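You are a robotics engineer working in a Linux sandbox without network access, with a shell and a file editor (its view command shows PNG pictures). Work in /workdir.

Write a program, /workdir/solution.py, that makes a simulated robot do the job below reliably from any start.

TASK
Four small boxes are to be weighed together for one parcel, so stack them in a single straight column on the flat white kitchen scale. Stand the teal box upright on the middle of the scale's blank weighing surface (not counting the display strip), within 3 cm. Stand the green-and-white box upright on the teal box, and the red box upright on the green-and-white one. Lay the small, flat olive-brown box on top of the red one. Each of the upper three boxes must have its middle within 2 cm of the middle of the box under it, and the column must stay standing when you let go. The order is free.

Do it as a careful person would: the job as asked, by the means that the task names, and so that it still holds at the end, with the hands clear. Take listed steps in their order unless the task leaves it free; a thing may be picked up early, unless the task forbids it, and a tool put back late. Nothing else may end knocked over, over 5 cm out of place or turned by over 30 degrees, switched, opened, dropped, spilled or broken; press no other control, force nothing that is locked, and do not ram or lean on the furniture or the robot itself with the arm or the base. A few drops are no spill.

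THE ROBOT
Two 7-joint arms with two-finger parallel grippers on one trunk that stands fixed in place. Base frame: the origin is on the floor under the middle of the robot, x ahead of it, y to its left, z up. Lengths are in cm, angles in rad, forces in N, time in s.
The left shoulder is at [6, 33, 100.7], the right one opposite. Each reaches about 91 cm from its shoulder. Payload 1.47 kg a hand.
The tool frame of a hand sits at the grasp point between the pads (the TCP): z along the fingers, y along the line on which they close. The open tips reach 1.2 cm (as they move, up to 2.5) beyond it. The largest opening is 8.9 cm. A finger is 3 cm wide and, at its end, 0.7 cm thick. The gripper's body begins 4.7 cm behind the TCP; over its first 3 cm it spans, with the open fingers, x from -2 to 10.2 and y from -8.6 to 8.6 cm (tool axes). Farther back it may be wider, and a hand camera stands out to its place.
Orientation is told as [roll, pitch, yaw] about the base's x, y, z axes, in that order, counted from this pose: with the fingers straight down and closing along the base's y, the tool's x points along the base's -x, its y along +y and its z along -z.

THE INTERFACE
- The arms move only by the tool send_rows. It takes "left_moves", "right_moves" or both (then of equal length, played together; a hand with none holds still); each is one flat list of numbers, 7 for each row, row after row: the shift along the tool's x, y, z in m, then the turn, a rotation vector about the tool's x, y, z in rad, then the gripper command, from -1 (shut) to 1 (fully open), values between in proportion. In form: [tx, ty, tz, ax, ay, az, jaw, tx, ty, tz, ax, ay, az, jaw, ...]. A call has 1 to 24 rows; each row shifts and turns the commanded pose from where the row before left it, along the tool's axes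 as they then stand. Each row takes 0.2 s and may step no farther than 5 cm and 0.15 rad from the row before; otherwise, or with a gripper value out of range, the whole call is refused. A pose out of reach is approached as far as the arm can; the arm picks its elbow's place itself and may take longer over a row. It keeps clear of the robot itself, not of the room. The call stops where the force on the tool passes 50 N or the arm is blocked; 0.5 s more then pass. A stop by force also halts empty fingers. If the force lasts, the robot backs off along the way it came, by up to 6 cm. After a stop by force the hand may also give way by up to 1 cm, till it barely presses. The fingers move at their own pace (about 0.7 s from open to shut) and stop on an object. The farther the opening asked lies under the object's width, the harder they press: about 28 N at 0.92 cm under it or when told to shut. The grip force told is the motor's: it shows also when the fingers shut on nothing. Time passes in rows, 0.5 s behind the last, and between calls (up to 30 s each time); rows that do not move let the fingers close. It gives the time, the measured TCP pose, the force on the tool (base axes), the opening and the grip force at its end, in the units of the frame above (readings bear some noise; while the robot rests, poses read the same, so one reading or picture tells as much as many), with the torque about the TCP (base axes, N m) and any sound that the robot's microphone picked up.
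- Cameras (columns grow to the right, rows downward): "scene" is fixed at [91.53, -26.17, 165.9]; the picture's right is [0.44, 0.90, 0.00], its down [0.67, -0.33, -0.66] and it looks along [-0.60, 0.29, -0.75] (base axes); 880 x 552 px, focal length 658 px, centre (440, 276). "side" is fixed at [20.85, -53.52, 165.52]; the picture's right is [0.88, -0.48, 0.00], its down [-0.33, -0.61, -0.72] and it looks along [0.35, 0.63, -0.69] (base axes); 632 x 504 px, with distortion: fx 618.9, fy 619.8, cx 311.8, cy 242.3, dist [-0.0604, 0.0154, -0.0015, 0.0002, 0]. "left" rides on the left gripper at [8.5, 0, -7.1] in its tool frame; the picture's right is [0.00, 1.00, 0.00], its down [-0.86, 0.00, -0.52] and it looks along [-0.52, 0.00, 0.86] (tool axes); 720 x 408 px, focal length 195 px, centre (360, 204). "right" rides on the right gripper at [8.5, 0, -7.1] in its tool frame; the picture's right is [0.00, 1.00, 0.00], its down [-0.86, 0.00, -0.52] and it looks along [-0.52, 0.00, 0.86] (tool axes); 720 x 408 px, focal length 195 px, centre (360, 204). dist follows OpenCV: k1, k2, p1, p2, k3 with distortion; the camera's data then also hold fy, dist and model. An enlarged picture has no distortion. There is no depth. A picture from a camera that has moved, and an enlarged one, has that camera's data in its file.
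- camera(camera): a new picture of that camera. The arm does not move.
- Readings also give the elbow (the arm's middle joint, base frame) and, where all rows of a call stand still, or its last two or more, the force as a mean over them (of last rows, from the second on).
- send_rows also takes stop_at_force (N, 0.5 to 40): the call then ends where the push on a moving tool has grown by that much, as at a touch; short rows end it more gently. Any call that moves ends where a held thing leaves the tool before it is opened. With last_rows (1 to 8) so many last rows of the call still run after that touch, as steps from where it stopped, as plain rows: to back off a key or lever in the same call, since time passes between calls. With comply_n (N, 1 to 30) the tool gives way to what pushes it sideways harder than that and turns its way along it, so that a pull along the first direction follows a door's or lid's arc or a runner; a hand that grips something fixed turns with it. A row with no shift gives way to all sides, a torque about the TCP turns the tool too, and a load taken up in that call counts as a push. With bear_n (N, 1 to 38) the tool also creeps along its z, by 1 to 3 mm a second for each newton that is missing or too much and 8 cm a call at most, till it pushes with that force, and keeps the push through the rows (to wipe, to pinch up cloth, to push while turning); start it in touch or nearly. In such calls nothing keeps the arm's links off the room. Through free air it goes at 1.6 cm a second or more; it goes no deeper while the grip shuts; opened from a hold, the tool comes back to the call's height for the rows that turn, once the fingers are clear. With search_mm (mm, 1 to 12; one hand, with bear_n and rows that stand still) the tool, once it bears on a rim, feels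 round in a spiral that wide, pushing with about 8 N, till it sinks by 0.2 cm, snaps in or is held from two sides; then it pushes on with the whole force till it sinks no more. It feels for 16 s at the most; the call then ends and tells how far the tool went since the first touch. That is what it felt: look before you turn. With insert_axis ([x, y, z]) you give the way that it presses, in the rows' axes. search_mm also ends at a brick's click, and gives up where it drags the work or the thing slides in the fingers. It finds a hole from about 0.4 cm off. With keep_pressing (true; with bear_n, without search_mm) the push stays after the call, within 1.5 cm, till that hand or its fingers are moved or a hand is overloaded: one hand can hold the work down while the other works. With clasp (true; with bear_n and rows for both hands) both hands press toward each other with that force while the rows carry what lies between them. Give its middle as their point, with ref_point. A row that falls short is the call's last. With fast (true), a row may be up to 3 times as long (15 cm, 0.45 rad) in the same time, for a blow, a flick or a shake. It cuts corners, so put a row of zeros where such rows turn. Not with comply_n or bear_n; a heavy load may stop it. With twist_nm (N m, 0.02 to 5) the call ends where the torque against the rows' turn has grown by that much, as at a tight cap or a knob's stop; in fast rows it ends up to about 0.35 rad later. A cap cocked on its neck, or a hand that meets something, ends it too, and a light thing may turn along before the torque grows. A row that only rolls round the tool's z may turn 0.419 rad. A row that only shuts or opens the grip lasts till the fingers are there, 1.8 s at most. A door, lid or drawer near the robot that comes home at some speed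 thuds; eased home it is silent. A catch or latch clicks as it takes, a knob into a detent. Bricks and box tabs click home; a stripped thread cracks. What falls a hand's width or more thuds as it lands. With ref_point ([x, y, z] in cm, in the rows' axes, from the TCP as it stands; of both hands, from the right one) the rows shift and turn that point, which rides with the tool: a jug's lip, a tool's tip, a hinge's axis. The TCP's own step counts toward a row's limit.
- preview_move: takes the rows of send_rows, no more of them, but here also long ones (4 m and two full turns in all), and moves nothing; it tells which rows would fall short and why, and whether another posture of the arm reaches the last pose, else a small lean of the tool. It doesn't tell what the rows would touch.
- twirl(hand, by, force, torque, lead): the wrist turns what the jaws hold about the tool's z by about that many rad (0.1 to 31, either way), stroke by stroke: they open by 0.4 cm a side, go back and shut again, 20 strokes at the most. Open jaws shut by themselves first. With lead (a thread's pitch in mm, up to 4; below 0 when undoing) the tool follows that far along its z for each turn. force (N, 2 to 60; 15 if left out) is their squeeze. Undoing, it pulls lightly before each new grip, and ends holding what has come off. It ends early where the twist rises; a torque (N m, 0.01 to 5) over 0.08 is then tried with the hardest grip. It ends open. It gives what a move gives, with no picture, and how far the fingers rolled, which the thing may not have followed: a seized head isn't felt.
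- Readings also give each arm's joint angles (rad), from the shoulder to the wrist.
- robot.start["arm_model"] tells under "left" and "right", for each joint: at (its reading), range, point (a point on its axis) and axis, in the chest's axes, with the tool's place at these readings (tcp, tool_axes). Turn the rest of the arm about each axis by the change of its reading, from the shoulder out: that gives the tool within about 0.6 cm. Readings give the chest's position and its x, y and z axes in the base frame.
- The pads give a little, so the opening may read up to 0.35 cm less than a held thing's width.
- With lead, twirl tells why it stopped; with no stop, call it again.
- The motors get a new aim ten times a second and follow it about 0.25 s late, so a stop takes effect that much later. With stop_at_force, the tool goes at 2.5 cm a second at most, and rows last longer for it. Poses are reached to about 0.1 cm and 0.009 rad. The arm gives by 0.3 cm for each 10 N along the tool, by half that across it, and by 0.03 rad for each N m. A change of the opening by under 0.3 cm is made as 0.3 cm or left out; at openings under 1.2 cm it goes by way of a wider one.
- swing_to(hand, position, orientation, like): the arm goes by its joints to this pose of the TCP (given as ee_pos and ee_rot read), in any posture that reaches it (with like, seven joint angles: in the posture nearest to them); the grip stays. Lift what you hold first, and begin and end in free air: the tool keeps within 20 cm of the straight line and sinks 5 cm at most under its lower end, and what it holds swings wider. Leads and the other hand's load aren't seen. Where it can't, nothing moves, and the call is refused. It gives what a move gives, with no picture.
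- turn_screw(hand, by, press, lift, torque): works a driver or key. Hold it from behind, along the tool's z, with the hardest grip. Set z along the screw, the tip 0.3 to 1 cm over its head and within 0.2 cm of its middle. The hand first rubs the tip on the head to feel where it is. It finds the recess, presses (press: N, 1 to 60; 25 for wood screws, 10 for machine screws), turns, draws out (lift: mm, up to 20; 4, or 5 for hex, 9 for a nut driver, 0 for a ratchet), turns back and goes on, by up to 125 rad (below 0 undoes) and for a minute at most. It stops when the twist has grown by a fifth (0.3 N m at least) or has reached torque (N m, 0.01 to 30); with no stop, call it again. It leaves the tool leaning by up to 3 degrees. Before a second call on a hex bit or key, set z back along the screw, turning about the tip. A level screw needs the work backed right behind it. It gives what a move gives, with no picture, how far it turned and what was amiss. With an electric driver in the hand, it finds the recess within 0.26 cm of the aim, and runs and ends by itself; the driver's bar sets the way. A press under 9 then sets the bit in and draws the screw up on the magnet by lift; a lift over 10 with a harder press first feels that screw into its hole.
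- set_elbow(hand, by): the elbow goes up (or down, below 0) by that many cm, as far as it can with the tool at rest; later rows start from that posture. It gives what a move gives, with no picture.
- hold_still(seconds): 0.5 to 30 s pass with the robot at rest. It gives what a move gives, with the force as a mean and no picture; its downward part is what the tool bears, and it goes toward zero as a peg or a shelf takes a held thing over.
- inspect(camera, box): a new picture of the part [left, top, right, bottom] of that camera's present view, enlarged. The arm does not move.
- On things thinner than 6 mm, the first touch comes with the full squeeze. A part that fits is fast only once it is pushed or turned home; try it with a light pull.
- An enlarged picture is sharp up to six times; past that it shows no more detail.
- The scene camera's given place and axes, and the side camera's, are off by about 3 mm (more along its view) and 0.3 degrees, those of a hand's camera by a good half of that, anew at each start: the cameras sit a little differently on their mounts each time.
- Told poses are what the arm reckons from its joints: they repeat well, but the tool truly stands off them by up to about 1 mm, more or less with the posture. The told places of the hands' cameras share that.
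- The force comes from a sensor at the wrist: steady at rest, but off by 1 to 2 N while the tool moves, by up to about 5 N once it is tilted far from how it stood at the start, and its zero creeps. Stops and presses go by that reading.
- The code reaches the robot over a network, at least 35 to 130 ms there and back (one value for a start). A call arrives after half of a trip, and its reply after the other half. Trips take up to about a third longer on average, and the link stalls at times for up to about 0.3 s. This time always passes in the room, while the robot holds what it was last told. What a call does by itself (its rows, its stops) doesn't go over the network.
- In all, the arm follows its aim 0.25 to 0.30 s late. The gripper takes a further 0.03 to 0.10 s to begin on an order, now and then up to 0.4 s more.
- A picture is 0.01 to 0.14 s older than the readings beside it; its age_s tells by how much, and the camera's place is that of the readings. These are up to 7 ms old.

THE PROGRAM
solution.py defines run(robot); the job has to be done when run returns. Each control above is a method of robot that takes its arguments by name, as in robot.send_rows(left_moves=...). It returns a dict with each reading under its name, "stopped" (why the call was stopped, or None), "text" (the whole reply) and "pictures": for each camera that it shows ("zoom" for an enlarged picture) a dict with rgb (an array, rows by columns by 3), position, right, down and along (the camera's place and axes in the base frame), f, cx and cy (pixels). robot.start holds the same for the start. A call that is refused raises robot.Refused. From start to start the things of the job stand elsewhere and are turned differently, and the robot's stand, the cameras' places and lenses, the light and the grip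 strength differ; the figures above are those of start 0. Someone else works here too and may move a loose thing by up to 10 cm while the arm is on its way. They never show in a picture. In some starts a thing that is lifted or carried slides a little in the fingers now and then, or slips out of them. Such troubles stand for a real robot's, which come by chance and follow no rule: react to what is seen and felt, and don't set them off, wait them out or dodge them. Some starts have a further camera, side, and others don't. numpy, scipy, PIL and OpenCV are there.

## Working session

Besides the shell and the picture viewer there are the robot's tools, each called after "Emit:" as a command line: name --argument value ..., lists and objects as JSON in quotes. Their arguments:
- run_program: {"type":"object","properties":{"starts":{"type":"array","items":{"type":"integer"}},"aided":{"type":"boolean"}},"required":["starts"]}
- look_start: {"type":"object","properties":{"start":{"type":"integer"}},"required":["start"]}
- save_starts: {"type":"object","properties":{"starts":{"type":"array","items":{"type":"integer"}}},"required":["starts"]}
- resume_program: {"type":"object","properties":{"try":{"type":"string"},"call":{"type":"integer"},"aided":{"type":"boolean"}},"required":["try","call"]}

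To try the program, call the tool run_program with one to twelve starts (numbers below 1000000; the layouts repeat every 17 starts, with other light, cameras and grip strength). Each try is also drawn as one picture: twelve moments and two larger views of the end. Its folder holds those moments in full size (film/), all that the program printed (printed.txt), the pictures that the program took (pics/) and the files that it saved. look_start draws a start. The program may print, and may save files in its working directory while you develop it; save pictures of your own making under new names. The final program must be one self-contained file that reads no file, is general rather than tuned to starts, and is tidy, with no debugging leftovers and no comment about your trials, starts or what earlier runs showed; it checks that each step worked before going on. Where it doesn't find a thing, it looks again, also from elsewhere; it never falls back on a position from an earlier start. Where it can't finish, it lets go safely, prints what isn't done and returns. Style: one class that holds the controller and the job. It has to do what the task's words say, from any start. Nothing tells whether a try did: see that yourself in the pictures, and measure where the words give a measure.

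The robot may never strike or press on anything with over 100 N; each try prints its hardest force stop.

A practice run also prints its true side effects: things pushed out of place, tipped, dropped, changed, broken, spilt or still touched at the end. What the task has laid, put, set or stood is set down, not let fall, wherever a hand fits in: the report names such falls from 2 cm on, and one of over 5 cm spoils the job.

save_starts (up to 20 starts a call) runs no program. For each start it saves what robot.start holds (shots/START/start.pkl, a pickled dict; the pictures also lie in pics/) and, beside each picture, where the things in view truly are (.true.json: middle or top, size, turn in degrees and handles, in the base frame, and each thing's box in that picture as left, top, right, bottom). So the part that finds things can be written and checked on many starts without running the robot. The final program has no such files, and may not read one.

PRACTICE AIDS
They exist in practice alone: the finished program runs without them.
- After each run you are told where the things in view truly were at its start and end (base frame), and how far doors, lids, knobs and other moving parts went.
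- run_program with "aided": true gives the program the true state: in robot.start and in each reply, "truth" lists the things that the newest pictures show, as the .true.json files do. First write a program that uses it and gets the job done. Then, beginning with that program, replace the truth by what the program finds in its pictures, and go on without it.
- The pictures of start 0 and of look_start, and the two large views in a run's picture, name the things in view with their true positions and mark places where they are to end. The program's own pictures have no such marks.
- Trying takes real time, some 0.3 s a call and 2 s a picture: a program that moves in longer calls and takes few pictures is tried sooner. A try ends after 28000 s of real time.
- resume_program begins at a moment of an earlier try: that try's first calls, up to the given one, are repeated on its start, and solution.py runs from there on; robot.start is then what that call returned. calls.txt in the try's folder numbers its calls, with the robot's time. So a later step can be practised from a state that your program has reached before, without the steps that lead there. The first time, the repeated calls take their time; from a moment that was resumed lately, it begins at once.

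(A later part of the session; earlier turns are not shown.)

View /workdir/dev/m1.png

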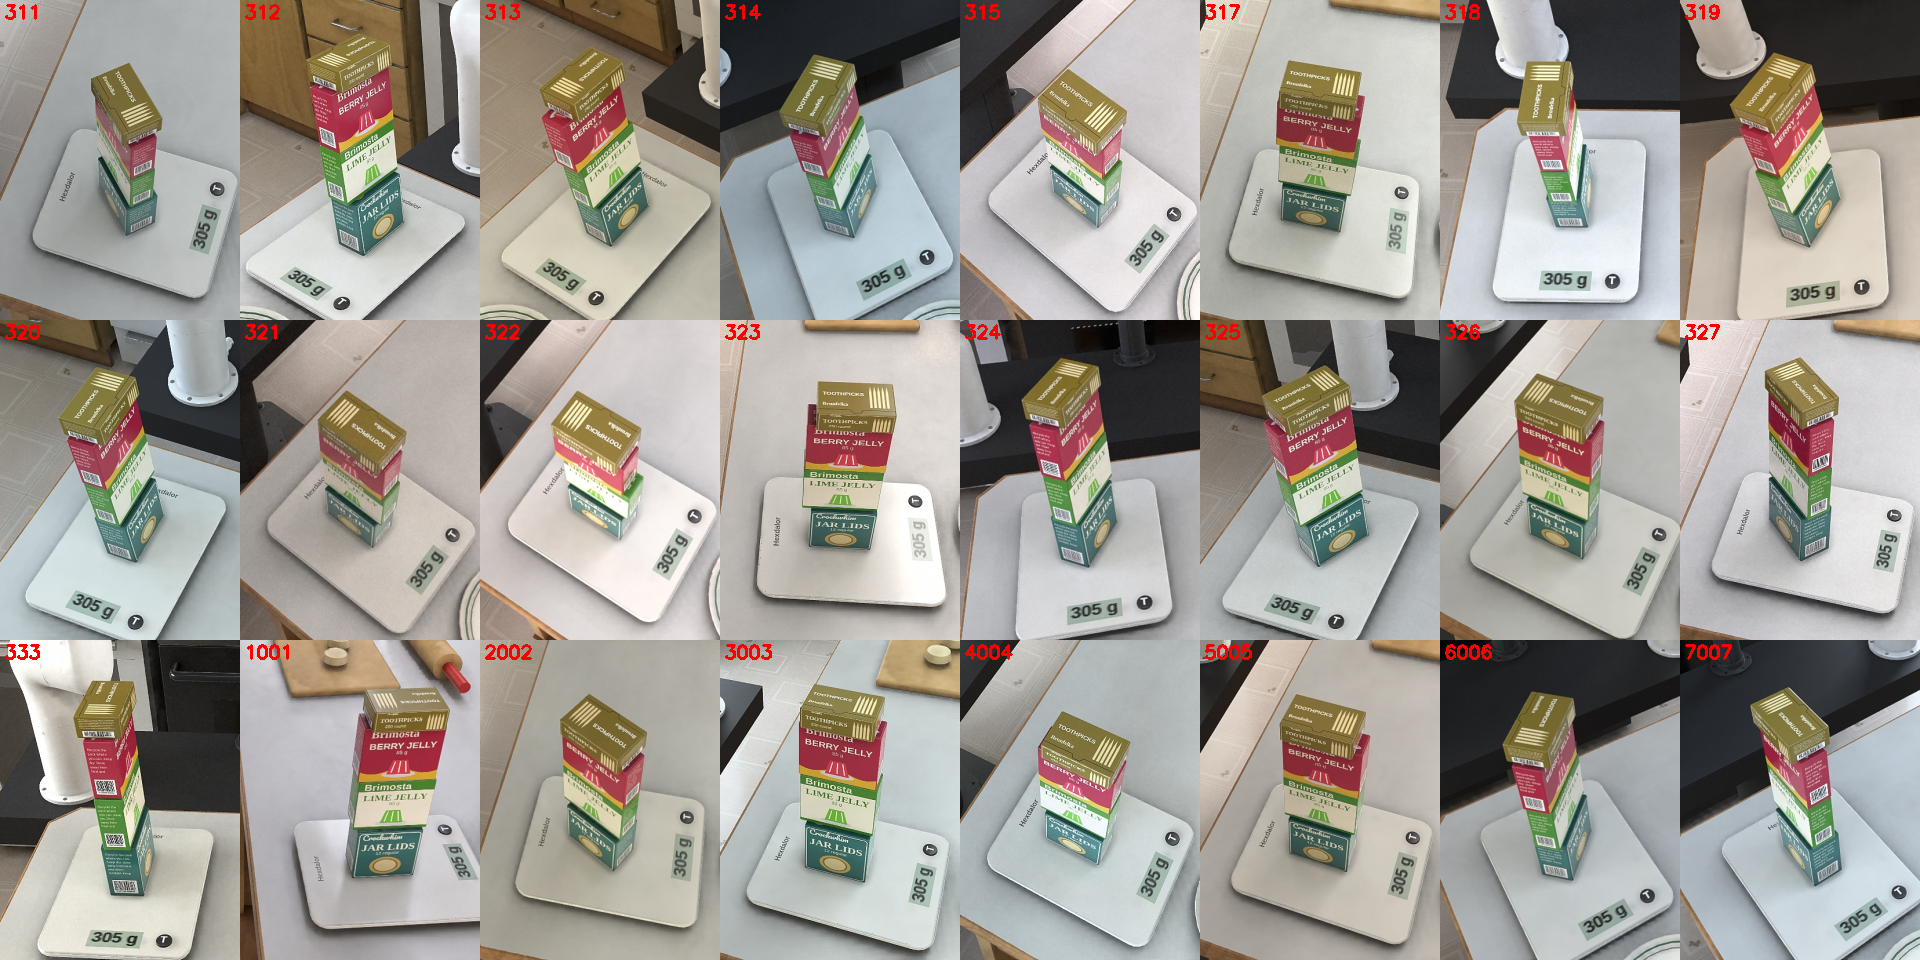

